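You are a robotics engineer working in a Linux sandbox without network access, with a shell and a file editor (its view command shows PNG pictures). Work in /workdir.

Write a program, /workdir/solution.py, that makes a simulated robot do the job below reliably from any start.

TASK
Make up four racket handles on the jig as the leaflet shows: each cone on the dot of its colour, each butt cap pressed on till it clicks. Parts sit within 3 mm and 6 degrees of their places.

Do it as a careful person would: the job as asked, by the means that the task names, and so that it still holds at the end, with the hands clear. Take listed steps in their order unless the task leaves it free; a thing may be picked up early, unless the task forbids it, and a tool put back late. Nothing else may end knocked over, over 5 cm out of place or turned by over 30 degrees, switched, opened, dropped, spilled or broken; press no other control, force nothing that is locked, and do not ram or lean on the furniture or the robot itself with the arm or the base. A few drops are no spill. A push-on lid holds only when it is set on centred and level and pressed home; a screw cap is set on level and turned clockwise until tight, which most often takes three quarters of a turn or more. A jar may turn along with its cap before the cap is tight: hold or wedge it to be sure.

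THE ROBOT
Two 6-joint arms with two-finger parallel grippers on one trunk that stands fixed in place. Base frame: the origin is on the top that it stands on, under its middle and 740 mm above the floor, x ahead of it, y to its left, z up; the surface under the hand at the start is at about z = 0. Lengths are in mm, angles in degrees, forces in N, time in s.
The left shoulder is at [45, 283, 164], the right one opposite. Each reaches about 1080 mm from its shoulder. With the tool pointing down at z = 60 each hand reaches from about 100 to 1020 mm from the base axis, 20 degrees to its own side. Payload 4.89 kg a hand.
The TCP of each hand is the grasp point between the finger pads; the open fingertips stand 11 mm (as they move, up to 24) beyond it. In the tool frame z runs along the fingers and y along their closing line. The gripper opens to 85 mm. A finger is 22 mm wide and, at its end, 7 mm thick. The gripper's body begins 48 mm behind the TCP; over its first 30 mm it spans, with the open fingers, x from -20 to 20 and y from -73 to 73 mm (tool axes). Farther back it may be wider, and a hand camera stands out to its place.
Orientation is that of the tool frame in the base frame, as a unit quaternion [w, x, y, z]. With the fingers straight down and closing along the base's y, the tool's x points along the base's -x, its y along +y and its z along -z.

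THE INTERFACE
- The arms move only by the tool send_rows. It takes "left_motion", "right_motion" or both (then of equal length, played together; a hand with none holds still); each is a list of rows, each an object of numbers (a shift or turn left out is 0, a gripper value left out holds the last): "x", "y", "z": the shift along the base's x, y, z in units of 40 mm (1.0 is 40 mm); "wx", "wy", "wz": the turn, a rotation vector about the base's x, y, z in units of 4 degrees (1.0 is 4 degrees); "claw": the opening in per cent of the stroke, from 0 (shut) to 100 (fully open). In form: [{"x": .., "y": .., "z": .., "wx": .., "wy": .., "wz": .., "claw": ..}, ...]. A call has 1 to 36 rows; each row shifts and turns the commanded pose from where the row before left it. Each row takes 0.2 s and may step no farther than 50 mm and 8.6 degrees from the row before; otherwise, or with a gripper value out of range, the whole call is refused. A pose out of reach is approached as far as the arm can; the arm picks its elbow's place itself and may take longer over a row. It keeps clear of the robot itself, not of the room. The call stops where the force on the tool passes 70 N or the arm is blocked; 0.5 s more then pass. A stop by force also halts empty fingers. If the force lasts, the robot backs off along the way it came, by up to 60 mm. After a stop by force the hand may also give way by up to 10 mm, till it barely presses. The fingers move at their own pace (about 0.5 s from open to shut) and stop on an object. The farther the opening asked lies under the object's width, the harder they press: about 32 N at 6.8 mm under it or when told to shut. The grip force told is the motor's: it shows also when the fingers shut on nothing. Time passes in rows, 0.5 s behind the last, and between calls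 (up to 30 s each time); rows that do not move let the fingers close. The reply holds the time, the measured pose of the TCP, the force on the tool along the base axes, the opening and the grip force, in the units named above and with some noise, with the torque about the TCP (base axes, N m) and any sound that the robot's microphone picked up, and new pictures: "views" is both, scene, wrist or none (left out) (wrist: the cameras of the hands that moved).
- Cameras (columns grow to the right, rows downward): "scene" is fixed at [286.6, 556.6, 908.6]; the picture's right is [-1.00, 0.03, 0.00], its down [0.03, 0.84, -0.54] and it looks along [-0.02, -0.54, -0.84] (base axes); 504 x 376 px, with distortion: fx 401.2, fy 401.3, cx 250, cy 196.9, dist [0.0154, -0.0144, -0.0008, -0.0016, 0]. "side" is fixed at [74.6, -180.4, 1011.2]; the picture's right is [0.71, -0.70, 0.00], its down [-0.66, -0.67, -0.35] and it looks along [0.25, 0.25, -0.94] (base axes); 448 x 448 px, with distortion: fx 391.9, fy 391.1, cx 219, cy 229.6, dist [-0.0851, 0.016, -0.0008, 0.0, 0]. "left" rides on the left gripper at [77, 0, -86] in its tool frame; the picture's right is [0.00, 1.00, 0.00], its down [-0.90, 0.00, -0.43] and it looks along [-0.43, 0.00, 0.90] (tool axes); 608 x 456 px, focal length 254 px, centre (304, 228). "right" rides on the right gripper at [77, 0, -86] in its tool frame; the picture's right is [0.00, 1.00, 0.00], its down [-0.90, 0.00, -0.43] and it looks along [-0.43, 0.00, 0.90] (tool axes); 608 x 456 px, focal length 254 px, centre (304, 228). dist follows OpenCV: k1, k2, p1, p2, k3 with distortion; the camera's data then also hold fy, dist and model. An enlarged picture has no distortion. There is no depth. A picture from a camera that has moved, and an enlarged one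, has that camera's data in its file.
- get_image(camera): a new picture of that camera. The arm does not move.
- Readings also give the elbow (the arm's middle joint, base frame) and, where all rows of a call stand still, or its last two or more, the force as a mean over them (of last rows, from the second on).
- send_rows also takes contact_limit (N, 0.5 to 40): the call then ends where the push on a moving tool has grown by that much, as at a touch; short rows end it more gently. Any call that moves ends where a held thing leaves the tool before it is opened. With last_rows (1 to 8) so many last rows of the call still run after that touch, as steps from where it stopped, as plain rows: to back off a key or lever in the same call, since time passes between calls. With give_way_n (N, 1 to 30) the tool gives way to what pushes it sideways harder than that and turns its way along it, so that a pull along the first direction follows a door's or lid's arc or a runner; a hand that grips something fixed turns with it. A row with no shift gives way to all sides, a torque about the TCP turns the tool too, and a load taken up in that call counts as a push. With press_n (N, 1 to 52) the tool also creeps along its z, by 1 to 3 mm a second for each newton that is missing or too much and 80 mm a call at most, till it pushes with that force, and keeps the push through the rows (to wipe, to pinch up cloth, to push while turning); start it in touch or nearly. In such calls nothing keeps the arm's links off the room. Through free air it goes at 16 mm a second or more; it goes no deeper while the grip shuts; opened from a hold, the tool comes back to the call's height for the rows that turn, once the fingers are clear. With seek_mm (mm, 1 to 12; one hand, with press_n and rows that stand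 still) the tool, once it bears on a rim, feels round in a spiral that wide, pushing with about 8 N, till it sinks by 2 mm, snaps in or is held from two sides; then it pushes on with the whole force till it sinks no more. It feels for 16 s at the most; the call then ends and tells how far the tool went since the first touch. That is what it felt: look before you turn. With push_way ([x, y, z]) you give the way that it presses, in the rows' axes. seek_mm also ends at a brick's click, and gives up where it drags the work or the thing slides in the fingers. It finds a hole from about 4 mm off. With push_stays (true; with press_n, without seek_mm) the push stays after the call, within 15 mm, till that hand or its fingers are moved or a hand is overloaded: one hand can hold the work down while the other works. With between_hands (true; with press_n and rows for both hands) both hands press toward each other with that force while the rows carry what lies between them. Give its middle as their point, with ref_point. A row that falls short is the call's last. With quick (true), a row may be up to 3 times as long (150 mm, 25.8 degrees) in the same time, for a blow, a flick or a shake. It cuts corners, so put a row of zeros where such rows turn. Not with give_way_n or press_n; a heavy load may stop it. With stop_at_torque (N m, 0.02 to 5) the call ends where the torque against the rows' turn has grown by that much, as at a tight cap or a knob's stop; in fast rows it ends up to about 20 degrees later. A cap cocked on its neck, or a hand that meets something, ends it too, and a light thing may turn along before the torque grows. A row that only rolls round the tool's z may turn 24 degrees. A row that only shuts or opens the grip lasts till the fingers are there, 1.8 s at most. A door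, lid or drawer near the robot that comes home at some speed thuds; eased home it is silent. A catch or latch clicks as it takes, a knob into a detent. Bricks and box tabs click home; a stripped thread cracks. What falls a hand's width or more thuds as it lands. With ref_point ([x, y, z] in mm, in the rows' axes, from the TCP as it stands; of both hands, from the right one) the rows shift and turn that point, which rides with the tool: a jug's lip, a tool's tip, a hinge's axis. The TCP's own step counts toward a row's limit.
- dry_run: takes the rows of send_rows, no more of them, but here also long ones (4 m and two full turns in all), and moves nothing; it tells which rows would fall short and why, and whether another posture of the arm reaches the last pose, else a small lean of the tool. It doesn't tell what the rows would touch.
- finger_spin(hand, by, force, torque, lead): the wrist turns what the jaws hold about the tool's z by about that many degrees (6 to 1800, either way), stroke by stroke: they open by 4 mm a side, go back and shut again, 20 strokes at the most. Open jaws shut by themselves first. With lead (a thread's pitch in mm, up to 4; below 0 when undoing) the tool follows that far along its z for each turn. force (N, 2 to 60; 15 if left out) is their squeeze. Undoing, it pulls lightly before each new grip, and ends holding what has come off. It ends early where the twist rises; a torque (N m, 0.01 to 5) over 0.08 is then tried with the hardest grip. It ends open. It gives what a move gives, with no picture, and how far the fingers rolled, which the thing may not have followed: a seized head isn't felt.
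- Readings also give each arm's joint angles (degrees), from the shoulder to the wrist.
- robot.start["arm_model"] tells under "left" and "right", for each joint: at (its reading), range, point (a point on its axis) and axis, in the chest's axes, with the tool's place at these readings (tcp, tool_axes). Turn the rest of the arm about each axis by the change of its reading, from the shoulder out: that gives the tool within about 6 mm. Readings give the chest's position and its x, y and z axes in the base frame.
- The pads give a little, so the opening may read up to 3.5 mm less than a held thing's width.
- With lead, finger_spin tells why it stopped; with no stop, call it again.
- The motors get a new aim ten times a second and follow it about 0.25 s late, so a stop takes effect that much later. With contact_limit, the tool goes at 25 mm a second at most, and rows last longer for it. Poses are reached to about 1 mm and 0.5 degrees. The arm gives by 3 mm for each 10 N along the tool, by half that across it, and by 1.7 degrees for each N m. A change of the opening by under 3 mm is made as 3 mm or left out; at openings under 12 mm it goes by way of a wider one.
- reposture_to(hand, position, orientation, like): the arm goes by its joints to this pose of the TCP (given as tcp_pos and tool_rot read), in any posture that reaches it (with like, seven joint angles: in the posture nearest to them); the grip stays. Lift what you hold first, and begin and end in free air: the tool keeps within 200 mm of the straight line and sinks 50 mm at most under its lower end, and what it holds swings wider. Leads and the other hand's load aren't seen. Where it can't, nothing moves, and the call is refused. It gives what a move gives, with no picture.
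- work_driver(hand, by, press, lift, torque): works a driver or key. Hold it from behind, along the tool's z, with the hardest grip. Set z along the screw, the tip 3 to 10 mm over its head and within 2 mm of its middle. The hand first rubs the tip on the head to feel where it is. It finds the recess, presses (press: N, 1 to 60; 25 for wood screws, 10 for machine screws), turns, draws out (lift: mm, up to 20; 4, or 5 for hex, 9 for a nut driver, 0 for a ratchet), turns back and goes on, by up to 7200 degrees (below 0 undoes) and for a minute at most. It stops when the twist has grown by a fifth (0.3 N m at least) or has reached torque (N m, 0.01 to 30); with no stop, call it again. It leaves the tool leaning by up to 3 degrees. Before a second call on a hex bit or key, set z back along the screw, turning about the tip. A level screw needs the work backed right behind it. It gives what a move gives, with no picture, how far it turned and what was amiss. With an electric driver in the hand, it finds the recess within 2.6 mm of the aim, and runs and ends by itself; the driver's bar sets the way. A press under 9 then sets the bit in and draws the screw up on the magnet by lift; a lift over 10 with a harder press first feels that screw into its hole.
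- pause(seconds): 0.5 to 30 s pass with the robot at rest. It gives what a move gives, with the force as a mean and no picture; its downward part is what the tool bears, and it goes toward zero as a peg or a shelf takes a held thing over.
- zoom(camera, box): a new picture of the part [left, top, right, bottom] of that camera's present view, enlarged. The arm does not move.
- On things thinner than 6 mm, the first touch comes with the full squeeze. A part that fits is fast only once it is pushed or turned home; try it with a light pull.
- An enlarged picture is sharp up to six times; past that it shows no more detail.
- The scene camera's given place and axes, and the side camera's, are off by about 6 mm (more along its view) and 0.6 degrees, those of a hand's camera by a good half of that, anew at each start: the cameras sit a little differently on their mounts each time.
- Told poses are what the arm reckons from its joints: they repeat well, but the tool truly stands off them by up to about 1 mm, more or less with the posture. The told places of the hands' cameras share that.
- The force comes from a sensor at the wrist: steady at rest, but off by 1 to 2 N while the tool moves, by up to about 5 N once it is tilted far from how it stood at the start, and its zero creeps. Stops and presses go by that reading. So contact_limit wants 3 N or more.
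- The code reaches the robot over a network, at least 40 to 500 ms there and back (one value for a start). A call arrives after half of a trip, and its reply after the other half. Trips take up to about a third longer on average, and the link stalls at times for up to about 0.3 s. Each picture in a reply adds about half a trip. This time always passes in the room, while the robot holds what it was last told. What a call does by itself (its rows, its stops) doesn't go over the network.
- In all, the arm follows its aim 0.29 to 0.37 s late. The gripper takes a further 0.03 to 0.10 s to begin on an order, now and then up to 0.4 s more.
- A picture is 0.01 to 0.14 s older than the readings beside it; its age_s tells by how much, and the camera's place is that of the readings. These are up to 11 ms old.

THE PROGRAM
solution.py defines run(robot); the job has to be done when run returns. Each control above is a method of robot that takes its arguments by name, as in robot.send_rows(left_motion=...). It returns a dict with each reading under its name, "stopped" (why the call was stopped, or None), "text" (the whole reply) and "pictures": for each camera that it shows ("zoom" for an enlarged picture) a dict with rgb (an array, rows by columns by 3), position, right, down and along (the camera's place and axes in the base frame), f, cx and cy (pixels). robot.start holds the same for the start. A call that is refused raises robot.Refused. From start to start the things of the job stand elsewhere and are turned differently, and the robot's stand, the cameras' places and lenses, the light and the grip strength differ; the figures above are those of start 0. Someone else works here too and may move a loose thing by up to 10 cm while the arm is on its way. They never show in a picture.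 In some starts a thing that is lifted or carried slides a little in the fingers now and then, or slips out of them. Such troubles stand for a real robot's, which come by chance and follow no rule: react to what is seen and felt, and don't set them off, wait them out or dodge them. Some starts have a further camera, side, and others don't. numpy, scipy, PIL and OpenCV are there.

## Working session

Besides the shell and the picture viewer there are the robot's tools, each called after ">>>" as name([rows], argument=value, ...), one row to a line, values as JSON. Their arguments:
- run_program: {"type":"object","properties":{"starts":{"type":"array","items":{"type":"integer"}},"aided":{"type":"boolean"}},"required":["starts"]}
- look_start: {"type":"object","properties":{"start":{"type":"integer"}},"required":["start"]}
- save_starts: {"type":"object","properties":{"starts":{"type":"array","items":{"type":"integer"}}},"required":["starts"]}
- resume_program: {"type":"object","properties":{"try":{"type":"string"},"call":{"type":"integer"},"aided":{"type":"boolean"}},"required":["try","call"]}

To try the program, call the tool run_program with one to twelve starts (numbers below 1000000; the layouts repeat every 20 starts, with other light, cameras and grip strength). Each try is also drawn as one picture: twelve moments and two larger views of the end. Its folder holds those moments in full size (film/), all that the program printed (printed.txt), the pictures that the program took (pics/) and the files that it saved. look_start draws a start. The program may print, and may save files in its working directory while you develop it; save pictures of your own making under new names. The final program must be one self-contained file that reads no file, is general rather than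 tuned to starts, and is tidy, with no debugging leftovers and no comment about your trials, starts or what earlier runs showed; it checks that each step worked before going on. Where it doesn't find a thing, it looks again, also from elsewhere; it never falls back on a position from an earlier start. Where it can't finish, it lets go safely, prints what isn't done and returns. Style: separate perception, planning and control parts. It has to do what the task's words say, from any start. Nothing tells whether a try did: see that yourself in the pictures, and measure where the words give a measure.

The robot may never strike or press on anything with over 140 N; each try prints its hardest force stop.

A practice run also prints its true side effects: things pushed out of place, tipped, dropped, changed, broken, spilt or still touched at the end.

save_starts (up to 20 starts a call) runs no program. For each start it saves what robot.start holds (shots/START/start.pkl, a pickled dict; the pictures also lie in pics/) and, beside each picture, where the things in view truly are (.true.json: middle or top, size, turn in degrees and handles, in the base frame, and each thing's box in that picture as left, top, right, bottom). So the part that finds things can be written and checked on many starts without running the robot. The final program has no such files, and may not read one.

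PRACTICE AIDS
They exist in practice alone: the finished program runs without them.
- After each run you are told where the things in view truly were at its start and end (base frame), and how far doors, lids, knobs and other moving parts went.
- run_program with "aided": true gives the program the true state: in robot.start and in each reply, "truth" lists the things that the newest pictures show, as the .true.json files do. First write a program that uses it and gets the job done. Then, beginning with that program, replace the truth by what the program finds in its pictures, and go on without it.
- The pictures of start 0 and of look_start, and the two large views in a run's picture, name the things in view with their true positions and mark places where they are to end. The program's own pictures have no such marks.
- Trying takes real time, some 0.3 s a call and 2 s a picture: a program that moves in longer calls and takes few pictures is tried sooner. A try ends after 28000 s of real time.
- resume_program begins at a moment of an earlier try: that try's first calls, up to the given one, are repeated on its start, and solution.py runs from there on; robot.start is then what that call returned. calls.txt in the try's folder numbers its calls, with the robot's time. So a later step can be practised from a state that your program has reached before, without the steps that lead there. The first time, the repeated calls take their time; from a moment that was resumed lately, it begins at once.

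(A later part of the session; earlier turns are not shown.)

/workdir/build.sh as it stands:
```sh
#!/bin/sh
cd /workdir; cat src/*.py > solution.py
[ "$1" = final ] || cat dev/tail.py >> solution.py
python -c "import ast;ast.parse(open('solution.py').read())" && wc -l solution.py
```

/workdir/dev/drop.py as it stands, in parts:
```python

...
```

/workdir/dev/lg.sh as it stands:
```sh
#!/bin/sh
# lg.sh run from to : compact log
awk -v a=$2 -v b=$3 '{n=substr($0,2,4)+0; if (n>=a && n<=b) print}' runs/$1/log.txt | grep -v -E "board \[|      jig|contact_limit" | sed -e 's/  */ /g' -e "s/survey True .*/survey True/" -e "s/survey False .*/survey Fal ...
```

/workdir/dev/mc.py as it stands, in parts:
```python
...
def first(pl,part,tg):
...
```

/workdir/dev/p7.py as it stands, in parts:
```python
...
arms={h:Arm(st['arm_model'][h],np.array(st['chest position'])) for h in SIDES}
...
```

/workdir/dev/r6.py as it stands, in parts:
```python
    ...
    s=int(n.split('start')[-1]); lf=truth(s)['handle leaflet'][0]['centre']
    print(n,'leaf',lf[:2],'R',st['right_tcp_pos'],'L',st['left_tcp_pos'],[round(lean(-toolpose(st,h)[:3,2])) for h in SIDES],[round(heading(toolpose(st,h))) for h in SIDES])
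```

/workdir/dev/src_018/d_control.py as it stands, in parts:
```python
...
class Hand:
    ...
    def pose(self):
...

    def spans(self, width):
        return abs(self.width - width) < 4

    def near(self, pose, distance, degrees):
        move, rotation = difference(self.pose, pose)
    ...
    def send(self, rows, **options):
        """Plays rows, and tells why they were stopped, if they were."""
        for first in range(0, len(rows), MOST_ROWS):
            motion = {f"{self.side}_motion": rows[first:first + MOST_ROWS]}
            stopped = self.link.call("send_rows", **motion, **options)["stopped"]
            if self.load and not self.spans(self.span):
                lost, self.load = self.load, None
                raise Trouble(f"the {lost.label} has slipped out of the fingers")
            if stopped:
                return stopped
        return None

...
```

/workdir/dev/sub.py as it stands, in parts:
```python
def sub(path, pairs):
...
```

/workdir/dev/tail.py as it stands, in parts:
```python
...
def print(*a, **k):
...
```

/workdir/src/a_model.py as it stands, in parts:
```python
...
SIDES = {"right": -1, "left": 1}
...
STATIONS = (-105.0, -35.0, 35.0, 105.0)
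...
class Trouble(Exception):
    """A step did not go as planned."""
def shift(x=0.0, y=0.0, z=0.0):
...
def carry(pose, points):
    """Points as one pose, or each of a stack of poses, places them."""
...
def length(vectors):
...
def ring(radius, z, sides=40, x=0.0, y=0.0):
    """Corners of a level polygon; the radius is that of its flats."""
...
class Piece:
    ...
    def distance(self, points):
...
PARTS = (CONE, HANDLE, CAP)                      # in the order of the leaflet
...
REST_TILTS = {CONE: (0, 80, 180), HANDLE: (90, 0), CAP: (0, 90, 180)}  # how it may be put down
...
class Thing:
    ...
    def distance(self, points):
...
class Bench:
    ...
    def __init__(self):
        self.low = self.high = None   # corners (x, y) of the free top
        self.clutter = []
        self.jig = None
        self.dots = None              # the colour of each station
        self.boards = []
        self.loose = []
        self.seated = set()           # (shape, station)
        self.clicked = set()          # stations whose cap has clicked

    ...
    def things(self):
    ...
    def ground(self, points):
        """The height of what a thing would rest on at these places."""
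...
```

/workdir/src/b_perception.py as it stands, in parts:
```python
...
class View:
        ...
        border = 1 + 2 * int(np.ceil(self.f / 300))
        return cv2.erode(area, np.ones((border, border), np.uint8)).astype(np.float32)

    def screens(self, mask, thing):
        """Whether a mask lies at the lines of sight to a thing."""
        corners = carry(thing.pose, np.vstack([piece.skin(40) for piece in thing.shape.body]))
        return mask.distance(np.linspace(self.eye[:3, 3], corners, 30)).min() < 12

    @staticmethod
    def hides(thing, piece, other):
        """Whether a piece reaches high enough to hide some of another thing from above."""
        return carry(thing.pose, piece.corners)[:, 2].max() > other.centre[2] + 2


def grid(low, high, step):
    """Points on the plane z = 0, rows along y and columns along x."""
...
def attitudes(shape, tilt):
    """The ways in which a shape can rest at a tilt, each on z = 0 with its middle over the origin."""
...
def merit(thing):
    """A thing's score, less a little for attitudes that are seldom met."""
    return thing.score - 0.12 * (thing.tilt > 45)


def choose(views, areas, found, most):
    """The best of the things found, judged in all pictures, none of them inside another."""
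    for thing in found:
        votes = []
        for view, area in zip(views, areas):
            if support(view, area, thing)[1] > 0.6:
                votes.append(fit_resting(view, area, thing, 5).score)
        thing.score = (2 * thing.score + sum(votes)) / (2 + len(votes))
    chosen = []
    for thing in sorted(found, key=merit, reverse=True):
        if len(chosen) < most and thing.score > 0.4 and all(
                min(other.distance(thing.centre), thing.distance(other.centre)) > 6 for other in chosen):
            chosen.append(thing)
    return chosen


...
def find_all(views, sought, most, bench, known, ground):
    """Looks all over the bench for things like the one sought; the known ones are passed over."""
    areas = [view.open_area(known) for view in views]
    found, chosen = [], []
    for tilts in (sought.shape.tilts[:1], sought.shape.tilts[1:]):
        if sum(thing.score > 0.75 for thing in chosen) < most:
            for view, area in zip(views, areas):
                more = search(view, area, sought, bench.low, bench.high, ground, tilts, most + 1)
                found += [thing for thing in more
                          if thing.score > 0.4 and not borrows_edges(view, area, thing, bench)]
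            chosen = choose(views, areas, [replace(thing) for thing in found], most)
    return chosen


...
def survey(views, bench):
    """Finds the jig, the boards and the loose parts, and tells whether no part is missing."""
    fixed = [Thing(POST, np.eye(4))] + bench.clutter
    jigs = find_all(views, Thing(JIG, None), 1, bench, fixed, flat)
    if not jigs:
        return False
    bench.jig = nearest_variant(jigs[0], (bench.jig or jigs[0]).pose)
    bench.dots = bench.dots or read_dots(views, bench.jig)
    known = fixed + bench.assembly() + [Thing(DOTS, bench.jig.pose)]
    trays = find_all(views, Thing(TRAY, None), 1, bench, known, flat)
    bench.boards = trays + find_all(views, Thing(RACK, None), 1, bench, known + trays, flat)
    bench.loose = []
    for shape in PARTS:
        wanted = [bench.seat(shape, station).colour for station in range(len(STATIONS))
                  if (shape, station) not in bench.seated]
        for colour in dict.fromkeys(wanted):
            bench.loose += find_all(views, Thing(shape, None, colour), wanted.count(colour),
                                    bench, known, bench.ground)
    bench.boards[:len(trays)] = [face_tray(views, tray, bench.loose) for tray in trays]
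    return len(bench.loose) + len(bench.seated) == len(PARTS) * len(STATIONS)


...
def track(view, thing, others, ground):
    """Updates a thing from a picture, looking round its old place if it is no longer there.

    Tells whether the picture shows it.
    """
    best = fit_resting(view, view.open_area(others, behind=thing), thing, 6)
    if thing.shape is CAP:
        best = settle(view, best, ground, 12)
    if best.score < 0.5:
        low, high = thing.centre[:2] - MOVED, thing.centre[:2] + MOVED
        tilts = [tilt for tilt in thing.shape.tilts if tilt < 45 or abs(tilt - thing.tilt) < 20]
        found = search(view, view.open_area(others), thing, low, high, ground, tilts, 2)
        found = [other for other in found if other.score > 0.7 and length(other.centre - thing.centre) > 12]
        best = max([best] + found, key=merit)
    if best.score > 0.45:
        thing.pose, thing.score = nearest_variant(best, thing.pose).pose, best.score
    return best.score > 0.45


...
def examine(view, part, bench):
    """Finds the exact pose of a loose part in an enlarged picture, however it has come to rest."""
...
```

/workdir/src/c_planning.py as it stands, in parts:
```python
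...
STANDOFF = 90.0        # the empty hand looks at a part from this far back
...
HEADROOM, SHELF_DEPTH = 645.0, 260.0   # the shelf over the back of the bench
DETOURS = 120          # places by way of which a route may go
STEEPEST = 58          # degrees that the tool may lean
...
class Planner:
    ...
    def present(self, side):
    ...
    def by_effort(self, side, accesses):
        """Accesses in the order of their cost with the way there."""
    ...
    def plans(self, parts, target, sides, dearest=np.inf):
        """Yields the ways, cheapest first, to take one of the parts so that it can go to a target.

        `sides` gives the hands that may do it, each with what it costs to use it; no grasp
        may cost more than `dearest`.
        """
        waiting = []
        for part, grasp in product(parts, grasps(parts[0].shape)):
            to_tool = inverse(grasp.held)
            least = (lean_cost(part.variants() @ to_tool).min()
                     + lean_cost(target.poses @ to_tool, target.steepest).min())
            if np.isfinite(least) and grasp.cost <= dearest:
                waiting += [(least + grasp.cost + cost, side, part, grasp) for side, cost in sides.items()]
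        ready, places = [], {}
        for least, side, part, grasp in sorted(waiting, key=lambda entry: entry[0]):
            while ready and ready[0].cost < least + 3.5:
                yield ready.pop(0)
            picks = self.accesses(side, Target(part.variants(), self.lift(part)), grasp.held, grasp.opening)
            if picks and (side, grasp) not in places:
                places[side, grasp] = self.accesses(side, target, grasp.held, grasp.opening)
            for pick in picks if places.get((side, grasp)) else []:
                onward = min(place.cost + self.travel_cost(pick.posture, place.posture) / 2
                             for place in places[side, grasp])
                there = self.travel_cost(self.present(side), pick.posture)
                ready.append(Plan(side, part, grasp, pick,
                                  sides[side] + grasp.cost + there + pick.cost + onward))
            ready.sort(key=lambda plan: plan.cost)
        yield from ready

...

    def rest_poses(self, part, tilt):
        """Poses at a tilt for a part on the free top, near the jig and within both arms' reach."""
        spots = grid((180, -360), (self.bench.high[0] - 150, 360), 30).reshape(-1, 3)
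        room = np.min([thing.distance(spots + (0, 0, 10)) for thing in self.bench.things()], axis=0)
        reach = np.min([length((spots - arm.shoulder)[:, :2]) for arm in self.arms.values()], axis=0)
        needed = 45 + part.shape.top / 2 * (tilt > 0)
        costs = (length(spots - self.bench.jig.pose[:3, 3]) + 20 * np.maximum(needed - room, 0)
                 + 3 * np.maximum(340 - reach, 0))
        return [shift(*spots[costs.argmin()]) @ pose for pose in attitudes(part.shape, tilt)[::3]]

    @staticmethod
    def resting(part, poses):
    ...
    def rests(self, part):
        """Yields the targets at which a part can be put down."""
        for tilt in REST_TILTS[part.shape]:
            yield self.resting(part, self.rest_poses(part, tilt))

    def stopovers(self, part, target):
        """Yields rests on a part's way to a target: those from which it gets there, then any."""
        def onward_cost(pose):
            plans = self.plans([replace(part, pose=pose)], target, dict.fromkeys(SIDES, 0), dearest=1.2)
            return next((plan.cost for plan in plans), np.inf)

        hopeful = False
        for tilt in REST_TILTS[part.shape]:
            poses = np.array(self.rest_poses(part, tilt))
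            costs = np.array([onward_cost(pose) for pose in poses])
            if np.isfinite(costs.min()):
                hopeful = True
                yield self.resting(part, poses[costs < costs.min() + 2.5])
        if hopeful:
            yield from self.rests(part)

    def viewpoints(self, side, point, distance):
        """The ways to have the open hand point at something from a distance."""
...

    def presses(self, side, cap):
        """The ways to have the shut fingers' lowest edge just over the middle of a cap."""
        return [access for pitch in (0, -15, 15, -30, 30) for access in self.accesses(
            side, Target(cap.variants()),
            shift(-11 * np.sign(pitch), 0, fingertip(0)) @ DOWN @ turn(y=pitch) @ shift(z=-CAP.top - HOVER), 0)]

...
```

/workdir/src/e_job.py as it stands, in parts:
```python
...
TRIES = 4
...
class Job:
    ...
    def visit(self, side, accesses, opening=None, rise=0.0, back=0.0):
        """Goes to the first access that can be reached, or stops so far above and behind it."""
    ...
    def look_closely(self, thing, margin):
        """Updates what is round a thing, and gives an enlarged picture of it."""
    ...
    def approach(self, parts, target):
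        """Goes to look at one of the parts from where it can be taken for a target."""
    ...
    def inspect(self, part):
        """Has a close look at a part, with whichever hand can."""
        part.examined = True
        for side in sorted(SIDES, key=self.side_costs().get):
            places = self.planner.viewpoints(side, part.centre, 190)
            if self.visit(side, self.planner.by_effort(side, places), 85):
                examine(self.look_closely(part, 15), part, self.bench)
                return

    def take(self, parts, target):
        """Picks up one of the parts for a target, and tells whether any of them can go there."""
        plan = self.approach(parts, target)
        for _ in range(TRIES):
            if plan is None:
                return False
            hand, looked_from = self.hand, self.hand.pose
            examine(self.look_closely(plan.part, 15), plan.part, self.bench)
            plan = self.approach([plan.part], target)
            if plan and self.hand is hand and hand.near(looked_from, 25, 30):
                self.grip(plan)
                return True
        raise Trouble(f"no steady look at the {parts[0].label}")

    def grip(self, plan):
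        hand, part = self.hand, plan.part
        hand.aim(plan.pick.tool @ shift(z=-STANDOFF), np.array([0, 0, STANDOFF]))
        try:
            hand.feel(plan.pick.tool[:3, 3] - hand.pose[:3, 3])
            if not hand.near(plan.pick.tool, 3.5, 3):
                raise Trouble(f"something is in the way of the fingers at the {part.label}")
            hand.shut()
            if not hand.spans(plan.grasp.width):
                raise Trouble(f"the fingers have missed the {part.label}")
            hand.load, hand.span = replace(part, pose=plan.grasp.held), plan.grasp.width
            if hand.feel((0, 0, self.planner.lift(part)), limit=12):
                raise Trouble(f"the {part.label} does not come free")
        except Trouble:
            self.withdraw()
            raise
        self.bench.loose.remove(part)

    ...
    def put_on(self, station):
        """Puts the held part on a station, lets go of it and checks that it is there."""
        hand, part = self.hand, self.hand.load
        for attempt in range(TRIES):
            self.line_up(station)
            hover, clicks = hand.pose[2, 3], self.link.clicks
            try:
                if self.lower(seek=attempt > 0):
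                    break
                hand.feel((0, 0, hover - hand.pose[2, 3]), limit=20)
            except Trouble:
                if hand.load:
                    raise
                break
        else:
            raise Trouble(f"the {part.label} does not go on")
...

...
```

View /workdir/v/a.png

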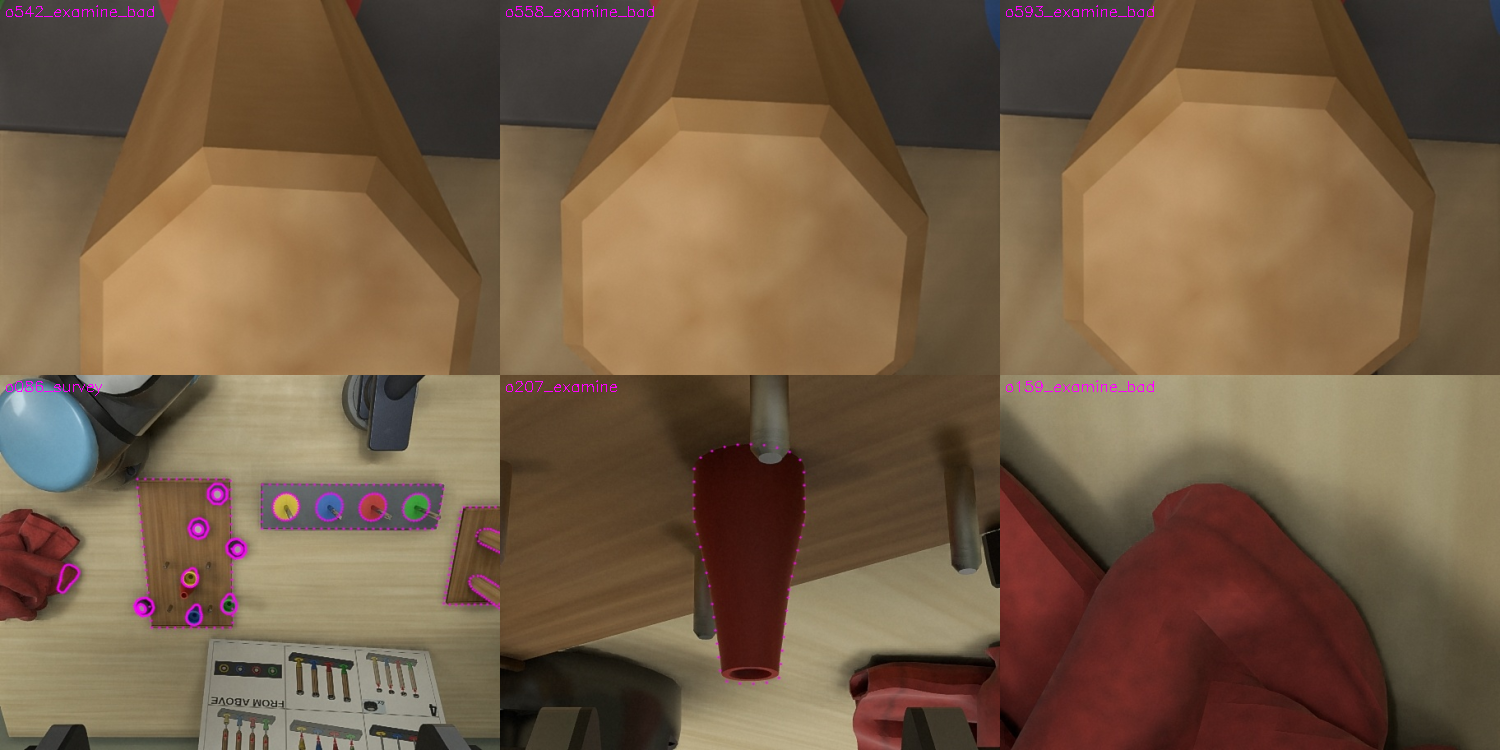

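```bash
cd /workdir && export OMP_NUM_THREADS=1 && python - <<'EOF'
import sys,pickle
sys.path.insert(0,'dev'); from lib import *
R=rec('019_start39')
for n in range(210,215): print(n,R[n][0],R[n][2].get('right_width'),R[n][2].get('right_tcp_pos'))
from sub import sub
sub('src/a_model.py',[("""        self.loose = []
        self.seated""","""        self.loose = []
        self.mirages = []             # parts that a close look did not bear out
        self.seated""")])
sub('src/b_perception.py',[
('''    return thing.score - 0.12 * (thing.tilt > 45)
''','''    propped = min(abs(thing.tilt - tilt) for tilt in thing.shape.tilts) > 14
    return thing.score - 0.12 * (thing.tilt > 45) - 0.1 * propped
'''),
('''def choose(views, areas, found, most):''','''def choose(views, areas, found, most, mirages):'''),
('''        thing.score = (2 * thing.score + sum(votes)) / (2 + len(votes))
''','''        thing.score = (2 * thing.score + sum(votes)) / (2 + len(votes))
        if any(other.label == thing.label and length(other.centre - thing.centre) < 15 for other in mirages):
            thing.score *= 0.6
'''),
("[replace(thing) for thing in found], most)","[replace(thing) for thing in found], most, bench.mirages)"),
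('''    """Finds the jig, the boards and the loose parts, and tells whether no part is missing."""''',
 '''    """Finds the jig, the boards and the loose parts, and tells whether all parts were seen well."""'''),
('''    return len(bench.loose) + len(bench.seated) == len(PARTS) * len(STATIONS)''',
 '''    return sum(part.score > 0.6 for part in bench.loose) + len(bench.seated) == len(PARTS) * len(STATIONS)'''),
('''    if best.score < 0.5:
        raise Trouble(f"the {part.label} is not where it was")''','''    if best.score < 0.5:
        bench.mirages.append(part)
        raise Trouble(f"the {part.label} is not where it was")'''),
])
sub('src/c_planning.py',[
('''DETOURS = 120 ''','''LENS = np.array([77, 0, -86])          # a hand camera's place in the tool frame
DETOURS = 120 '''),
('''    @staticmethod
    def travel_cost(start, end):''','''    def blindness(self, tool, part):
        """What it costs that other things hide a part from the camera of a tool at a pose."""
        marks = carry(part.pose, np.vstack([ring(part.shape.width / 3, z, 4) for z in (0, part.shape.top)]))
        sights = np.linspace(carry(tool, LENS), marks, 40)[:-3]
        others = [thing for thing in self.bench.things() if thing is not part]
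        return 12 * np.any([thing.distance(sights) < 1 for thing in others], axis=(0, 1)).mean() ** 2

    @staticmethod
    def travel_cost(start, end):'''),
('''                there = self.travel_cost(self.present(side), pick.posture)
''','''                there = (self.travel_cost(self.present(side), pick.posture)
                         + self.blindness(pick.tool @ shift(z=-STANDOFF), part))
'''),
('''    def rest_poses(self, part, tilt):
        """Poses at a tilt for a part on the free top, near the jig and within both arms' reach."""
        spots = grid((180, -360), (self.bench.high[0] - 150, 360), 30).reshape(-1, 3)
        room = np.min([thing.distance(spots + (0, 0, 10)) for thing in self.bench.things()], axis=0)
        reach = np.min([length((spots - arm.shoulder)[:, :2]) for arm in self.arms.values()], axis=0)
        needed = 45 + part.shape.top / 2 * (tilt > 0)
        costs = (length(spots - self.bench.jig.pose[:3, 3]) + 20 * np.maximum(needed - room, 0)
                 + 3 * np.maximum(340 - reach, 0))
        return [shift(*spots[costs.argmin()]) @ pose for pose in attitudes(part.shape, tilt)[::3]]
''','''    def rest_spots(self, shape):
        """A few even places for a part, with room for a leaning hand and within both arms' reach."""
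        bench = self.bench
        spots = grid((150, -360), (bench.high[0] - 150, 360), 15).reshape(-1, 3)
        spots[:, 2] = bench.ground(spots)
        reach = np.min([length((spots - arm.shoulder)[:, :2]) for arm in self.arms.values()], axis=0)
        costs = length(spots - bench.jig.pose[:3, 3]) / 3 + 3 * np.maximum(340 - reach, 0)
        for height, weight in ((40, 20), (200, 4)):
            room = np.min([thing.distance(spots + (0, 0, height)) for thing in bench.things()], axis=0)
            costs += weight * np.maximum(height - room, 0)
        for radius in np.linspace(20, 25 + shape.top / 2, 4):
            rim = spots[:, None] + ring(radius, 2, 24)
            bumpy = np.min([thing.distance(rim) for thing in bench.things()], axis=0) < 1.5
            costs += 1000 * (bumpy | (bench.ground(rim) != spots[:, 2:])).any(1)
        for _ in range(3):
            spot = spots[costs.argmin()]
            yield spot
            costs[length(spots - spot) < 100] = np.inf

    @staticmethod
    def rest_poses(shape, spot, tilt):
        return np.array([shift(*spot) @ pose for pose in attitudes(shape, tilt)[::3]])
'''),
('''        for tilt in REST_TILTS[part.shape]:
            yield self.resting(part, self.rest_poses(part, tilt))
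''','''        for tilt, spot in product(REST_TILTS[part.shape], self.rest_spots(part.shape)):
            yield self.resting(part, self.rest_poses(part.shape, spot, tilt))
'''),
('''        """Yields rests on a part's way to a target: those from which it gets there, then any."""
        def onward_cost(pose):
            plans = self.plans([replace(part, pose=pose)], target, dict.fromkeys(SIDES, 0), dearest=1.2)
            return next((plan.cost for plan in plans), np.inf)

        hopeful = False
        for tilt in REST_TILTS[part.shape]:
            poses = np.array(self.rest_poses(part, tilt))
            costs = np.array([onward_cost(pose) for pose in poses])
            if np.isfinite(costs.min()):
                hopeful = True
                yield self.resting(part, poses[costs < costs.min() + 2.5])
        if hopeful:
            yield from self.rests(part)
''','''        """Yields rests from which a part gets to a target, directly or by way of the rests before."""
        def onward_cost(pose, goal):
            plans = self.plans([replace(part, pose=pose)], goal, dict.fromkeys(SIDES, 0), dearest=1.2)
            return next((plan.cost for plan in plans), np.inf)

        goals = {None: target}
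        for tilt, spot in product(REST_TILTS[part.shape], self.rest_spots(part.shape)):
            poses = self.rest_poses(part.shape, spot, tilt)
            for goal in [goal for other, goal in goals.items() if other != tilt]:
                costs = np.array([onward_cost(pose, goal) for pose in poses])
                if np.isfinite(costs.min()):
                    rest = self.resting(part, poses[costs < costs.min() + 2.5])
                    goals.setdefault(tilt, rest)
                    yield rest
                    break
        if len(goals) > 1:
            yield from self.rests(part)
'''),
('''    def presses(self, side, cap):''','''    def inspections(self, side, part):
        """The ways to look at a part from close by, the best first."""
        places = self.viewpoints(side, part.centre, 190)
        return self.by_effort(side, [replace(place, cost=place.cost + 3 * self.blindness(place.tool, part))
                                     for place in places])

    def presses(self, side, cap):'''),
])
sub('src/e_job.py',[
('''            places = self.planner.viewpoints(side, part.centre, 190)
            if self.visit(side, self.planner.by_effort(side, places), 85):
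                examine''','''            if self.visit(side, self.planner.inspections(side, part), 85):
                examine'''),
('''        for _ in range(TRIES):
            if plan is None:
                return False
            hand, looked_from = self.hand, self.hand.pose
            examine(self.look_closely(plan.part, 15), plan.part, self.bench)
            plan = self.approach([plan.part], target)
            if plan and self.hand is hand and hand.near(looked_from, 25, 30):
''','''        for attempt in range(TRIES):
            if plan is None:
                return False
            hand, looked_from, part, before = self.hand, self.hand.pose, plan.part, plan.part.centre
            examine(self.look_closely(part, 15), part, self.bench)
            seen_twice = attempt > 0 and length(part.centre - before) < 3
            plan = self.approach([part], target)
            if plan and (seen_twice or self.hand is hand and hand.near(looked_from, 25, 30)):
'''),
('''            if not hand.spans(plan.grasp.width):
                raise Trouble(f"the fingers have missed the {part.label}")
            hand.load, hand.span = replace(part, pose=plan.grasp.held), plan.grasp.width
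''','''            if not -7 < hand.width - plan.grasp.width < 4:
                raise Trouble(f"the fingers have missed the {part.label}")
            hand.load, hand.span = replace(part, pose=plan.grasp.held), hand.width
'''),
])
sub('src/d_control.py',[
('''    def spans(self, width):
        return abs(self.width - width) < 4

''',''),
("if self.load and not self.spans(self.span):","if self.load and abs(self.width - self.span) > 5:"),
])
EOF
(timeout 560 python dev/mc.py cap 0 14 > v/mc_cap.txt 2>&1 &); timeout 560 python dev/mc.py cone 0 14 > v/mc_cone.txt 2>&1; cat v/mc_cap.txt v/mc_cone.txt
```

```text
210 send_rows 40.5 [347.7, -223.7, 102.9]
211 send_rows 40.5 [313.3, -277.4, 40.0]
212 send_rows 20.0 [313.4, -277.3, 40.1]
213 send_rows 40.0 [313.4, -277.3, 40.1]
214 send_rows 40.0 [347.6, -222.7, 103.1]
0 layout 17 [ 236.26 -106.49   15.5 ] 180 ['rest90/40 c19 g1.2', 'rest0/8 c16 g1.2', 'seat c4 g0'] 25s
1 layout 9 [ 242.16 -236.28   22.6 ] 90 ['rest0/8 c17 g1.2', 'seat c4 g0'] 2s
2 layout 16 [ 224.5  -209.65   14.6 ] 90 ['rest0/8 c17 g1.2', 'seat c4 g0'] 2s
3 layout 16 [257.13 -17.21  14.6 ] 90 ['rest0/8 c16 g1.2', 'seat c4 g0'] 4s
4 layout 14 [ 106.91 -223.99   14.6 ] 90 ['FAIL'] 56s
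5 layout 13 [ 273.53 -174.74   15.5 ] 180 ['rest90/72 c15 g1.2', 'rest0/8 c15 g1.2', 'seat c4 g0'] 11s
6 layout 9 [ 173.12 -177.48   15.5 ] 180 ['rest90/56 c16 g1.2', 'rest0/8 c17 g1.2', 'seat c4 g0'] 15s
7 layout 18 [ 273.74 -111.34   14.6 ] 90 ['rest0/8 c16 g1.2', 'seat c4 g0'] 2s
8 layout 14 [ 154.61 -183.07   15.5 ] 0 ['seat c4 g0'] 0s
9 layout 9 [ 347.75 -194.66   22.6 ] 90 ['rest90/32 c6 g0.5', 'rest0/8 c16 g1.2', 'seat c4 g0'] 11s
10 layout 15 [ 380.12 -296.1    15.5 ] 180 ['rest90/56 c17 g1.2', 'rest0/8 c16 g1.2', 'seat c4 g0'] 12s
11 layout 2 [ 131.9  -149.67    7.5 ] 180 ['rest90/72 c16 g1.2', 'rest0/8 c16 g1.2', 'seat c4 g0'] 14s
12 layout 12 [ 247.85 -241.2    15.5 ] 0 ['seat c4 g0'] 0s
13 layout 18 [ 266.31 -365.46   22.6 ] 90 ['rest0/8 c18 g1.2', 'seat c4 g0'] 1s
0 layout 17 [ 346.92 -122.39   18.43] 80 ['seat c11 g0.5'] 2s
1 layout 9 [ 376.16 -243.28   18.43] 80 ['seat c14 g1.2'] 4s
2 layout 16 [ 434.56 -209.45   18.43] 80 ['seat c14 g1.2'] 9s
3 layout 16 [416.13  27.79  10.43] 80 ['seat c11 g0.5'] 1s
4 layout 14 [ 205.91 -255.99   18.43] 80 ['rest80/288 c7 g1.2', 'seat c11 g0.5'] 80s
5 layout 13 [ 353.53 -312.74   10.43] 80 ['seat c11 g0.5'] 1s
6 layout 9 [ 412.06 -236.85   10.43] 80 ['seat c16 g1.2'] 3s
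7 layout 18 [ 355.32 -298.74   18.43] 80 ['seat c17 g5.2'] 8s
8 layout 14 [ 303.14 -196.18   18.43] 80 ['seat c16 g1.2'] 3s
9 layout 9 [219.44 -84.7   10.43] 80 ['seat c11 g0.5'] 1s
10 layout 15 [ 410.12 -162.1    10.43] 80 ['seat c18 g2.7'] 10s
11 layout 2 [429.82 -41.9   10.43] 80 ['rest80/288 c5 g0.8', 'seat c11 g0.5'] 60s
12 layout 12 [ 308.91 -111.65   10.43] 80 ['seat c11 g0.5'] 1s
13 layout 18 [ 279.31 -263.46   18.43] 80 ['seat c14 g1.2'] 5s
```

```bash
cd /workdir && export OMP_NUM_THREADS=1 && ./build.sh && cat dev/drop.py >> solution.py; (python dev/mc.py cap 14 60 > v/mc_cap.txt 2>&1; python dev/mc.py handle 0 30 > v/mc_handle.txt 2>&1 ) > /dev/null 2>&1 &
cd /workdir; (python dev/mc.py cone 14 60 > v/mc_cone.txt 2>&1;  python dev/p7.py 0 1 2 3 4 5 7 8 9 10 11 12 13 14 15 16 17 18 19 > v/p7.txt 2>&1 ) > /dev/null 2>&1 &
sleep 1
```

```text
2002 solution.py
```

>>> run_program(starts=[20,30,35,39], aided=true)

```text
start 20: the program ran to its end; ended at 1246 s after 595 calls; force stops 0; side effects: none; picture: runs/020_start20/film.png
truly, at the start (base frame, mm): handle jig middle [260.0, 75.0, 61.0], turned -90.0 degrees; handle cone middle [416.0, -161.0, 33.0], turned 6.0 degrees; wooden handle middle [290.0, 381.0, 83.0], turned 90.0 degrees; handle cone middle [309.0, -238.0, 33.0], turned 64.0 degrees; wooden handle middle [290.0, 309.0, 83.0], turned 90.0 degrees; handle cone middle [337.0, -106.0, 25.0], turned -144.0 degrees; wooden handle middle [370.0, 381.0, 83.0], turned 90.0 degrees; handle cone middle [336.0, -162.0, 33.0], turned 124.0 degrees; wooden handle middle [370.0, 309.0, 83.0], turned 90.0 degrees; butt cap middle [246.0, -143.0, 16.0], turned -72.0 degrees; butt cap middle [244.0, -264.0, 16.0], turned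 -162.0 degrees; butt cap middle [414.0, -211.0, 16.0], turned -2.0 degrees; butt cap middle [402.0, -261.0, 16.0], turned 74.0 degrees; handle leaflet middle [607.0, 71.0, 133.0], turned -89.0 degrees; red t-shirt middle [367.0, -494.0, 32.0], its own corners (two of the hem, then the upper outer ends) [[446.0, -490.0, 1.0], [374.0, -498.0, 1.0], [318.0, -396.0, 1.0], [422.0, -571.0, 1.0]], the middle of its top edge [283.0, -472.0, 5.0], 21% lying open; handle board middle [330.0, 345.0, 22.0], turned -90.0 degrees
truly, at the end (base frame, mm): handle jig middle [260.0, 75.0, 61.0], turned -90.0 degrees; handle cone middle [260.0, 180.0, 51.0], turned 20.0 degrees; wooden handle middle [260.0, -30.0, 139.0], turned 90.0 degrees; handle cone middle [259.0, 110.0, 51.0], turned 116.0 degrees; wooden handle middle [260.0, 180.0, 139.0], turned 45.0 degrees; handle cone middle [260.0, 39.0, 51.0], turned -120.0 degrees; wooden handle middle [260.0, 110.0, 139.0], turned 44.0 degrees; handle cone middle [261.0, -30.0, 51.0], turned 30.0 degrees; wooden handle middle [404.0, 41.0, 12.0], turned 180.0 degrees; butt cap middle [260.0, 180.0, 211.0], turned -90.0 degrees; butt cap middle [260.0, -30.0, 211.0], turned -135.0 degrees; butt cap middle [322.0, -187.0, 16.0], turned -25.0 degrees; butt cap middle [260.0, 110.0, 211.0], turned 89.0 degrees
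Trouble: the yellow cone has slipped out of the fingers
Trouble: the green cone has slipped out of the fingers
Trouble: the handle has slipped out of the fingers
Trouble: the handle has slipped out of the fingers
Trouble: the jig is not where it was
Trouble: the jig is not where it was
Trouble: the butt cap has slipped out of the fingers
Trouble: the butt cap has slipped out of the fingers
Not done: station 2 has no handle; station 2 has no butt cap

start 30: the program ran to its end; ended at 1833 s after 912 calls; force stops 0; side effects: none; picture: runs/020_start30/film.png
truly, at the start (base frame, mm): handle jig middle [282.0, 54.0, 61.0], turned -123.0 degrees; handle cone middle [454.0, -175.0, 33.0], turned 133.0 degrees; wooden handle middle [344.0, 375.0, 83.0], turned 93.0 degrees; handle cone middle [372.0, -201.0, 33.0], turned -7.0 degrees; wooden handle middle [347.0, 303.0, 83.0], turned 44.0 degrees; handle cone middle [483.0, -245.0, 33.0], turned -152.0 degrees; wooden handle middle [424.0, 379.0, 83.0], turned 91.0 degrees; handle cone middle [408.0, -159.0, 33.0], turned 90.0 degrees; wooden handle middle [427.0, 307.0, 83.0], turned 87.0 degrees; butt cap middle [311.0, -134.0, 16.0], turned -162.0 degrees; butt cap middle [325.0, -281.0, 12.0], turned 85.0 degrees; butt cap middle [362.0, -121.0, 16.0], turned 170.0 degrees; butt cap middle [417.0, -114.0, 13.0], turned -92.0 degrees; handle leaflet middle [649.0, 87.0, 133.0], turned -91.0 degrees; cone board middle [400.0, -195.0, 17.0], turned -90.0 degrees; handle board middle [386.0, 341.0, 22.0], turned -87.0 degrees
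truly, at the end (base frame, mm): handle jig middle [282.0, 54.0, 61.0], turned -123.0 degrees; handle cone middle [340.0, 141.0, 51.0], turned 102.0 degrees; wooden handle middle [263.0, 24.0, 139.0], turned 12.0 degrees; handle cone middle [301.0, 83.0, 51.0], turned 26.0 degrees; wooden handle middle [224.0, -34.0, 139.0], turned 57.0 degrees; handle cone middle [263.0, 24.0, 51.0], turned 133.0 degrees; wooden handle middle [340.0, 142.0, 139.0], turned 56.0 degrees; handle cone middle [224.0, -34.0, 51.0], turned 123.0 degrees; wooden handle middle [301.0, 84.0, 139.0], turned 102.0 degrees; butt cap middle [263.0, 24.0, 211.0], turned 101.0 degrees; butt cap middle [301.0, 84.0, 211.0], turned 147.0 degrees; butt cap middle [340.0, 142.0, 211.0], turned -169.0 degrees; butt cap middle [224.0, -34.0, 211.0], turned -78.0 degrees
Trouble: the blue cone has slipped out of the fingers
Trouble: the fingers have missed the green cone
Trouble: the blue cone has slipped out of the fingers
Trouble: the handle has slipped out of the fingers
Trouble: the handle is not where it was
Trouble: the handle has slipped out of the fingers
Trouble: the butt cap has slipped out of the fingers
Trouble: the butt cap has slipped out of the fingers
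Trouble: the butt cap has slipped out of the fingers
Trouble: the butt cap has slipped out of the fingers
All four handles are made up.

start 35: the program ran to its end; ended at 2237 s after 976 calls; force stops 0; side effects: none; picture: runs/020_start35/film.png
truly, at the start (base frame, mm): handle jig middle [318.0, -114.0, 61.0], turned 26.0 degrees; handle cone middle [387.0, -247.0, 25.0], turned 176.0 degrees; wooden handle middle [362.0, 235.0, 83.0], turned 84.0 degrees; handle cone middle [466.0, -286.0, 33.0], turned 75.0 degrees; wooden handle middle [355.0, 163.0, 83.0], turned 84.0 degrees; handle cone middle [491.0, -345.0, 33.0], turned 87.0 degrees; wooden handle middle [442.0, 227.0, 83.0], turned 84.0 degrees; handle cone middle [406.0, -359.0, 33.0], turned -67.0 degrees; wooden handle middle [435.0, 155.0, 83.0], turned 84.0 degrees; butt cap middle [302.0, -309.0, 16.0], turned 90.0 degrees; butt cap middle [369.0, -433.0, 12.0], turned 55.0 degrees; butt cap middle [353.0, -335.0, 16.0], turned 68.0 degrees; butt cap middle [357.0, -381.0, 16.0], turned 90.0 degrees; handle leaflet middle [661.0, -106.0, 133.0], turned -90.0 degrees; red t-shirt middle [417.0, -644.0, 32.0], its own corners (two of the hem, then the upper outer ends) [[496.0, -640.0, 1.0], [424.0, -648.0, 1.0], [368.0, -546.0, 1.0], [472.0, -721.0, 1.0]], the middle of its top edge [333.0, -622.0, 5.0], 21% lying open; cone board middle [400.0, -345.0, 17.0], turned -90.0 degrees
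truly, at the end (base frame, mm): handle jig middle [318.0, -114.0, 61.0], turned 26.0 degrees; handle cone middle [224.0, -160.0, 51.0], turned 11.0 degrees; wooden handle middle [349.0, -98.0, 139.0], turned 71.0 degrees; handle cone middle [287.0, -129.0, 51.0], turned 99.0 degrees; wooden handle middle [287.0, -130.0, 139.0], turned 72.0 degrees; handle cone middle [349.0, -98.0, 51.0], turned 139.0 degrees; wooden handle middle [413.0, -67.0, 139.0], turned 71.0 degrees; handle cone middle [412.0, -67.0, 51.0], turned 43.0 degrees; wooden handle middle [224.0, -161.0, 139.0], turned 71.0 degrees; butt cap middle [413.0, -67.0, 211.0], turned -64.0 degrees; butt cap middle [224.0, -161.0, 211.0], turned 116.0 degrees; butt cap middle [349.0, -98.0, 211.0], turned 71.0 degrees; butt cap middle [287.0, -130.0, 211.0], turned 161.0 degrees
Trouble: the yellow cone has slipped out of the fingers
Trouble: the green cone has slipped out of the fingers
Trouble: the handle has slipped out of the fingers
Trouble: the handle has slipped out of the fingers
Trouble: the handle does not go on
Trouble: the butt cap has slipped out of the fingers
Trouble: the butt cap has slipped out of the fingers
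Trouble: the fingers have missed the butt cap
Trouble: the butt cap has slipped out of the fingers
All four handles are made up.

start 39: the program ran to its end; ended at 2184 s after 996 calls; force stops 0; side effects: none; picture: runs/020_start39/film.png
truly, at the start (base frame, mm): handle jig middle [160.0, -25.0, 61.0], turned -90.0 degrees; handle cone middle [319.0, -223.0, 33.0], turned 134.0 degrees; wooden handle middle [206.0, 279.0, 83.0], turned 91.0 degrees; handle cone middle [237.0, -332.0, 33.0], turned 0.0 degrees; wooden handle middle [207.0, 207.0, 83.0], turned 91.0 degrees; handle cone middle [340.0, -284.0, 33.0], turned -173.0 degrees; wooden handle middle [286.0, 281.0, 83.0], turned 91.0 degrees; handle cone middle [271.0, -287.0, 33.0], turned 89.0 degrees; wooden handle middle [287.0, 209.0, 83.0], turned 91.0 degrees; butt cap middle [141.0, -240.0, 16.0], turned -136.0 degrees; butt cap middle [338.0, -379.0, 13.0], turned 153.0 degrees; butt cap middle [231.0, -211.0, 13.0], turned -37.0 degrees; butt cap middle [196.0, -273.0, 16.0], turned 107.0 degrees; handle leaflet middle [512.0, -60.0, 133.0], turned -93.0 degrees; red t-shirt middle [267.0, -594.0, 32.0], its own corners (two of the hem, then the upper outer ends) [[346.0, -590.0, 1.0], [274.0, -598.0, 1.0], [218.0, -496.0, 1.0], [322.0, -671.0, 1.0]], the middle of its top edge [183.0, -572.0, 5.0], 21% lying open
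truly, at the end (base frame, mm): handle jig middle [160.0, -25.0, 61.0], turned -90.0 degrees; handle cone middle [160.0, 81.0, 51.0], turned -174.0 degrees; wooden handle middle [160.0, -60.0, 139.0], turned -180.0 degrees; handle cone middle [160.0, 10.0, 51.0], turned -1.0 degrees; wooden handle middle [160.0, 10.0, 139.0], turned 90.0 degrees; handle cone middle [160.0, -60.0, 51.0], turned -136.0 degrees; wooden handle middle [160.0, 80.0, 139.0], turned 90.0 degrees; handle cone middle [160.0, -130.0, 51.0], turned -90.0 degrees; wooden handle middle [160.0, -130.0, 139.0], turned 90.0 degrees; butt cap middle [160.0, -60.0, 211.0], turned -135.0 degrees; butt cap middle [160.0, -130.0, 211.0], turned 0.0 degrees; butt cap middle [160.0, 10.0, 211.0], turned 90.0 degrees; butt cap middle [407.0, 314.0, 15.0], turned -123.0 degrees
Trouble: the red cone has slipped out of the fingers
Trouble: the yellow cone has slipped out of the fingers
Trouble: the handle has slipped out of the fingers
Trouble: the handle has slipped out of the fingers
Trouble: the butt cap has slipped out of the fingers
Trouble: the butt cap has slipped out of the fingers
Trouble: the butt cap has slipped out of the fingers
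Trouble: the right arm did not get there: it fell short
Trouble: the butt cap cannot be reached
Not done: station 4 has no butt cap
```

```bash
cd /workdir && grep -n -E "DROP|PRINT" runs/020_start20/log.txt | cut -c1-120 | sed -n 5,12p; sh dev/lg.sh 020_start20 330 440 | grep -v "plan None" | tail -42
```

```text
147:[253  744s] PRINT Trouble: the handle has slipped out of the fingers
186:[333  928s] DROP handle [310.2 194.8  91.6]
187:[334  931s] PRINT Trouble: the handle has slipped out of the fingers
206:[366 1021s] PRINT Trouble: the jig is not where it was
227:[407 1145s] PRINT Trouble: the jig is not where it was
244:[442 1244s] DROP butt cap [ 331.5 -159.4   97. ]
245:[443 1246s] PRINT Trouble: the butt cap has slipped out of the fingers
274:[504 1432s] DROP butt cap [ 245.2 -142.9   93. ]
[333 928s] DROP handle [310.2 194.8 91.6]
[334 931s] PRINT Trouble: the handle has slipped out of the fingers
[347 972s] survey True
[347 972s] handle [320.7 209.5 12. ] h-16.1 t90.1 s0.78 ERR [ 1.7 -1.5 -2. ] yaw -8.1 tilt 92
[347 972s] == handle 1
[351 989s] examine handle [320.4 212.5 13.3] h156.2 t91.6 s0.90 ERR [ 1.4 1.5 -0.7] yaw -15.8 tilt 92
[354 995s] plan right c12.4 g0.5 open39 lean47 pick7.0 [358.1 158.2 28.6]
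[355 996s] track True jig [264.3 74.5 25.7] h89.6 t0.0 s0.89 ERR [ 4.3 -0.5 -35.3] yaw -0.4 tilt 0 moved [ 4.5 0.5 -0. ]
[356 997s] examine handle [321.3 210.5 13. ] h-61.8 t91.7 s0.86 ERR [ 2.3 -0.5 -1. ] yaw -8.8 tilt 92
[358 999s] plan right c12.0 g0.5 open39 lean47 pick7.0 [359.1 156.2 28.1]
[366 1021s] track False jig [264.3 74.5 25.7] h89.6 t0.0 s0.89 ERR [ 4.3 -0.5 -35.3] yaw -0.4 tilt 0 moved [0. 0. 0.]
[366 1021s] PRINT Trouble: the jig is not where it was
[386 1087s] survey True
[386 1087s] handle [407.7 42.8 12. ] h106.6 t89.7 s1.00 ERR [3.7 1.8 0. ] yaw 16.6 tilt 90
[386 1087s] == handle 1
[390 1107s] plan right c12.5 g0.5 open39 lean45 pick6.8 [408. 108.3 29.5]
[391 1108s] track True jig [261.5 77.7 25.7] h89.8 t0.0 s0.98 ERR [ 1.5 2.7 -35.3] yaw -0.2 tilt 0 moved [ 1.7 3.7 -0. ]
[392 1109s] examine handle [404.4 44.2 12.7] h58.5 t88.3 s0.94 ERR [0.4 3.2 0.7] yaw 13.5 tilt 90
[395 1118s] plan right c11.5 g0.5 open39 lean43 pick6.0 [404.5 109.3 31.7]
[396 1119s] track True jig [262.5 79.4 25.7] h90.2 t0.0 s0.93 ERR [ 2.5 4.4 -35.3] yaw 0.2 tilt 0 moved [ 0.9 1.7 -0. ]
[397 1120s] examine handle [403.8 45.9 12.1] h-8.8 t90.2 s0.81 ERR [-0.2 4.9 0.1] yaw -8.8 tilt 90
[399 1123s] plan right c12.4 g0.5 open39 lean45 pick7.2 [403.4 111.6 28.9]
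[407 1145s] track False jig [262.5 79.4 25.7] h90.2 t0.0 s0.93 ERR [ 2.5 4.4 -35.3] yaw 0.2 tilt 0 moved [0. 0. 0.]
[407 1145s] PRINT Trouble: the jig is not where it was
[427 1207s] survey True
[427 1207s] handle [408.1 41.7 12. ] h93.6 t89.5 s1.00 ERR [4.1 0.7 0. ] yaw 3.6 tilt 90
[427 1207s] == butt cap 0
[431 1224s] plan left c3.7 g0 open44 lean0 pick2.2 [ 417.5 -210.3 36.8]
[432 1224s] track True butt cap [ 413.6 -211.3 15.5] h-2.8 t0.0 s1.00 ERR [-0.4 -0.3 -0.5] yaw -0.8 tilt 0 moved [-3.9 -1. 0. ]
[433 1225s] examine butt cap [ 413.6 -211.3 15.5] h-2.5 t0.0 s1.00 ERR [-0.4 -0.3 -0.5] yaw -0.5 tilt 0
[435 1227s] plan left c3.4 g0 open44 lean0 pick2.5 [ 413.6 -211.3 36.8]
```

```bash
cd /workdir && sh dev/lg.sh 020_start39 760 1000 | grep -v "plan None" | tail -40 | cut -c1-160; cat v/mc_cap.txt v/mc_cone.txt v/mc_handle.txt | grep -c . ; grep FAIL v/mc_*.txt
```

```text
[878 2614s] examine butt cap [406.8 315.4 14.7] h149.4 t88.0 s0.98 ERR [-0.2 1.4 -0.3] yaw 2.4 tilt 88
[879 2618s] DRY right hand would fall short: row 2 (row 2: the arm would meet the robot's body; short by 14.0 mm and 5.0 degrees; another posture of the arm rea
[880 2619s] DRY right hand would fall short: row 10 (row 10: the arm would meet the robot's body; short by 33.0 mm and 2.0 degrees; another posture of the arm r
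[881 2619s] DRY right hand would fall short: row 2 (row 2: the arm would meet the robot's body; short by 14.0 mm and 5.0 degrees; another posture of the arm rea
[882 2622s] DRY right hand would fall short: row 2 (row 2: the arm would meet the robot's body; short by 14.0 mm and 5.0 degrees; another posture of the arm rea
[883 2623s] DRY right hand would fall short: row 10 (row 10: the arm would meet the robot's body; short by 33.0 mm and 2.0 degrees; another posture of the arm r
[884 2623s] DRY right hand would fall short: row 2 (row 2: the arm would meet the robot's body; short by 14.0 mm and 5.0 degrees; another posture of the arm rea
[885 2626s] DRY right hand would fall short: row 2 (row 2: the arm would meet the robot's body; short by 14.0 mm and 5.0 degrees; another posture of the arm rea
[886 2627s] DRY right hand would fall short: row 10 (row 10: the arm would meet the robot's body; short by 33.0 mm and 2.0 degrees; another posture of the arm r
[887 2628s] DRY right hand would fall short: row 2 (row 2: the arm would meet the robot's body; short by 14.0 mm and 5.0 degrees; another posture of the arm rea
[890 2642s] plan right c1.7 g0 open44 lean2 pick1.2 [407.5 315. 36. ]
[892 2644s] examine butt cap [407. 315.3 14.3] h146.1 t88.0 s0.97 ERR [ 0. 1.3 -0.7] yaw -0.9 tilt 88
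[894 2646s] plan right c1.7 g0 open44 lean2 pick1.3 [407.6 314.9 35.7]
[910 2687s] examine butt cap [346.7 60.6 14.6] h115.1 t87.9 s0.99 ERR [ 0.7 2.6 -0.4] yaw -2.9 tilt 88
[913 2697s] plan right c17.4 g1.2 open44 lean43 pick7.0 [336.7 77.9 27.2]
[915 2700s] examine butt cap [345.9 60.5 13.9] h116.5 t88.0 s0.96 ERR [-0.1 2.5 -1.1] yaw -1.5 tilt 88
[917 2722s] plan right c2.3 g0 open44 lean2 pick1.3 [346.2 59.8 35.2]
[919 2723s] examine butt cap [346.9 59.9 14.2] h111.1 t87.7 s0.95 ERR [ 0.9 1.9 -0.8] yaw -6.9 tilt 88
[921 2726s] plan right c1.8 g0 open44 lean2 pick1.3 [347.2 59. 35.5]
[937 2766s] examine butt cap [407. 315.4 14.7] h146.2 t88.1 s0.98 ERR [-0. 1.4 -0.3] yaw -0.8 tilt 88
[938 2770s] DRY right hand would fall short: row 2 (row 2: the arm would meet the robot's body; short by 12.0 mm and 4.0 degrees; another posture of the arm rea
[939 2771s] DRY right hand would fall short: row 10 (row 10: the arm would meet the robot's body; short by 30.0 mm and 2.0 degrees; another posture of the arm r
[940 2772s] DRY right hand would fall short: row 2 (row 2: the arm would meet the robot's body; short by 12.0 mm and 4.0 degrees; another posture of the arm rea
[941 2775s] DRY right hand would fall short: row 2 (row 2: the arm would meet the robot's body; short by 12.0 mm and 4.0 degrees; another posture of the arm rea
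[942 2776s] DRY right hand would fall short: row 10 (row 10: the arm would meet the robot's body; short by 30.0 mm and 2.0 degrees; another posture of the arm r
[943 2777s] DRY right hand would fall short: row 2 (row 2: the arm would meet the robot's body; short by 12.0 mm and 4.0 degrees; another posture of the arm rea
[944 2780s] DRY right hand would fall short: row 2 (row 2: the arm would meet the robot's body; short by 12.0 mm and 4.0 degrees; another posture of the arm rea
[945 2781s] DRY right hand would fall short: row 10 (row 10: the arm would meet the robot's body; short by 30.0 mm and 2.0 degrees; another posture of the arm r
[946 2781s] DRY right hand would fall short: row 2 (row 2: the arm would meet the robot's body; short by 12.0 mm and 4.0 degrees; another posture of the arm rea
[949 2799s] plan right c1.7 g0 open44 lean2 pick1.2 [407.6 315. 36. ]
[951 2801s] examine butt cap [407.1 315.3 14.2] h147.3 t88.1 s0.96 ERR [ 0.1 1.3 -0.8] yaw 0.3 tilt 88
[953 2803s] plan right c1.7 g0 open44 lean2 pick1.3 [407.7 314.9 35.5]
[969 2842s] examine butt cap [345.7 61.3 14.7] h-65.9 t87.9 s0.99 ERR [ 0.7 1.3 -0.3] yaw -3.9 tilt 88
[972 2852s] plan right c17.4 g1.2 open44 lean43 pick7.0 [335.7 78.6 27.3]
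[974 2854s] examine butt cap [344.7 61.8 13.7] h-60.5 t87.9 s0.97 ERR [-0.3 1.8 -1.3] yaw 1.5 tilt 88
[976 2873s] plan right c2.3 g0 open44 lean2 pick1.3 [345.1 61.1 35. ]
[978 2875s] examine butt cap [345.6 61.3 14.5] h-67.2 t88.0 s0.95 ERR [ 0.6 1.3 -0.5] yaw -5.2 tilt 88
[980 2877s] plan right c1.7 g0 open44 lean2 pick1.2 [345.9 60.6 35.8]
[992 2910s] PRINT Trouble: the butt cap cannot be reached
[996 2926s] PRINT Not done: station 4 has no butt cap
150
v/mc_cone.txt:52 layout 19 [ 226.06 -253.39   18.43] 80 ['FAIL'] 534s
v/mc_cone.txt:54 layout 5 [ 352.67 -113.14   18.43] 80 ['FAIL'] 547s
v/mc_handle.txt:2 layout 16 [369.17 382.28  20.  ] 90 ['FAIL'] 130s
v/mc_handle.txt:12 layout 12 [274.85 250.8   20.  ] 90 ['FAIL'] 195s
v/mc_handle.txt:20 layout 17 [271.23 391.42  20.  ] 90 ['FAIL'] 159s
v/mc_handle.txt:29 layout 18 [123.71 278.37  12.  ] 90 ['FAIL'] 167s
```

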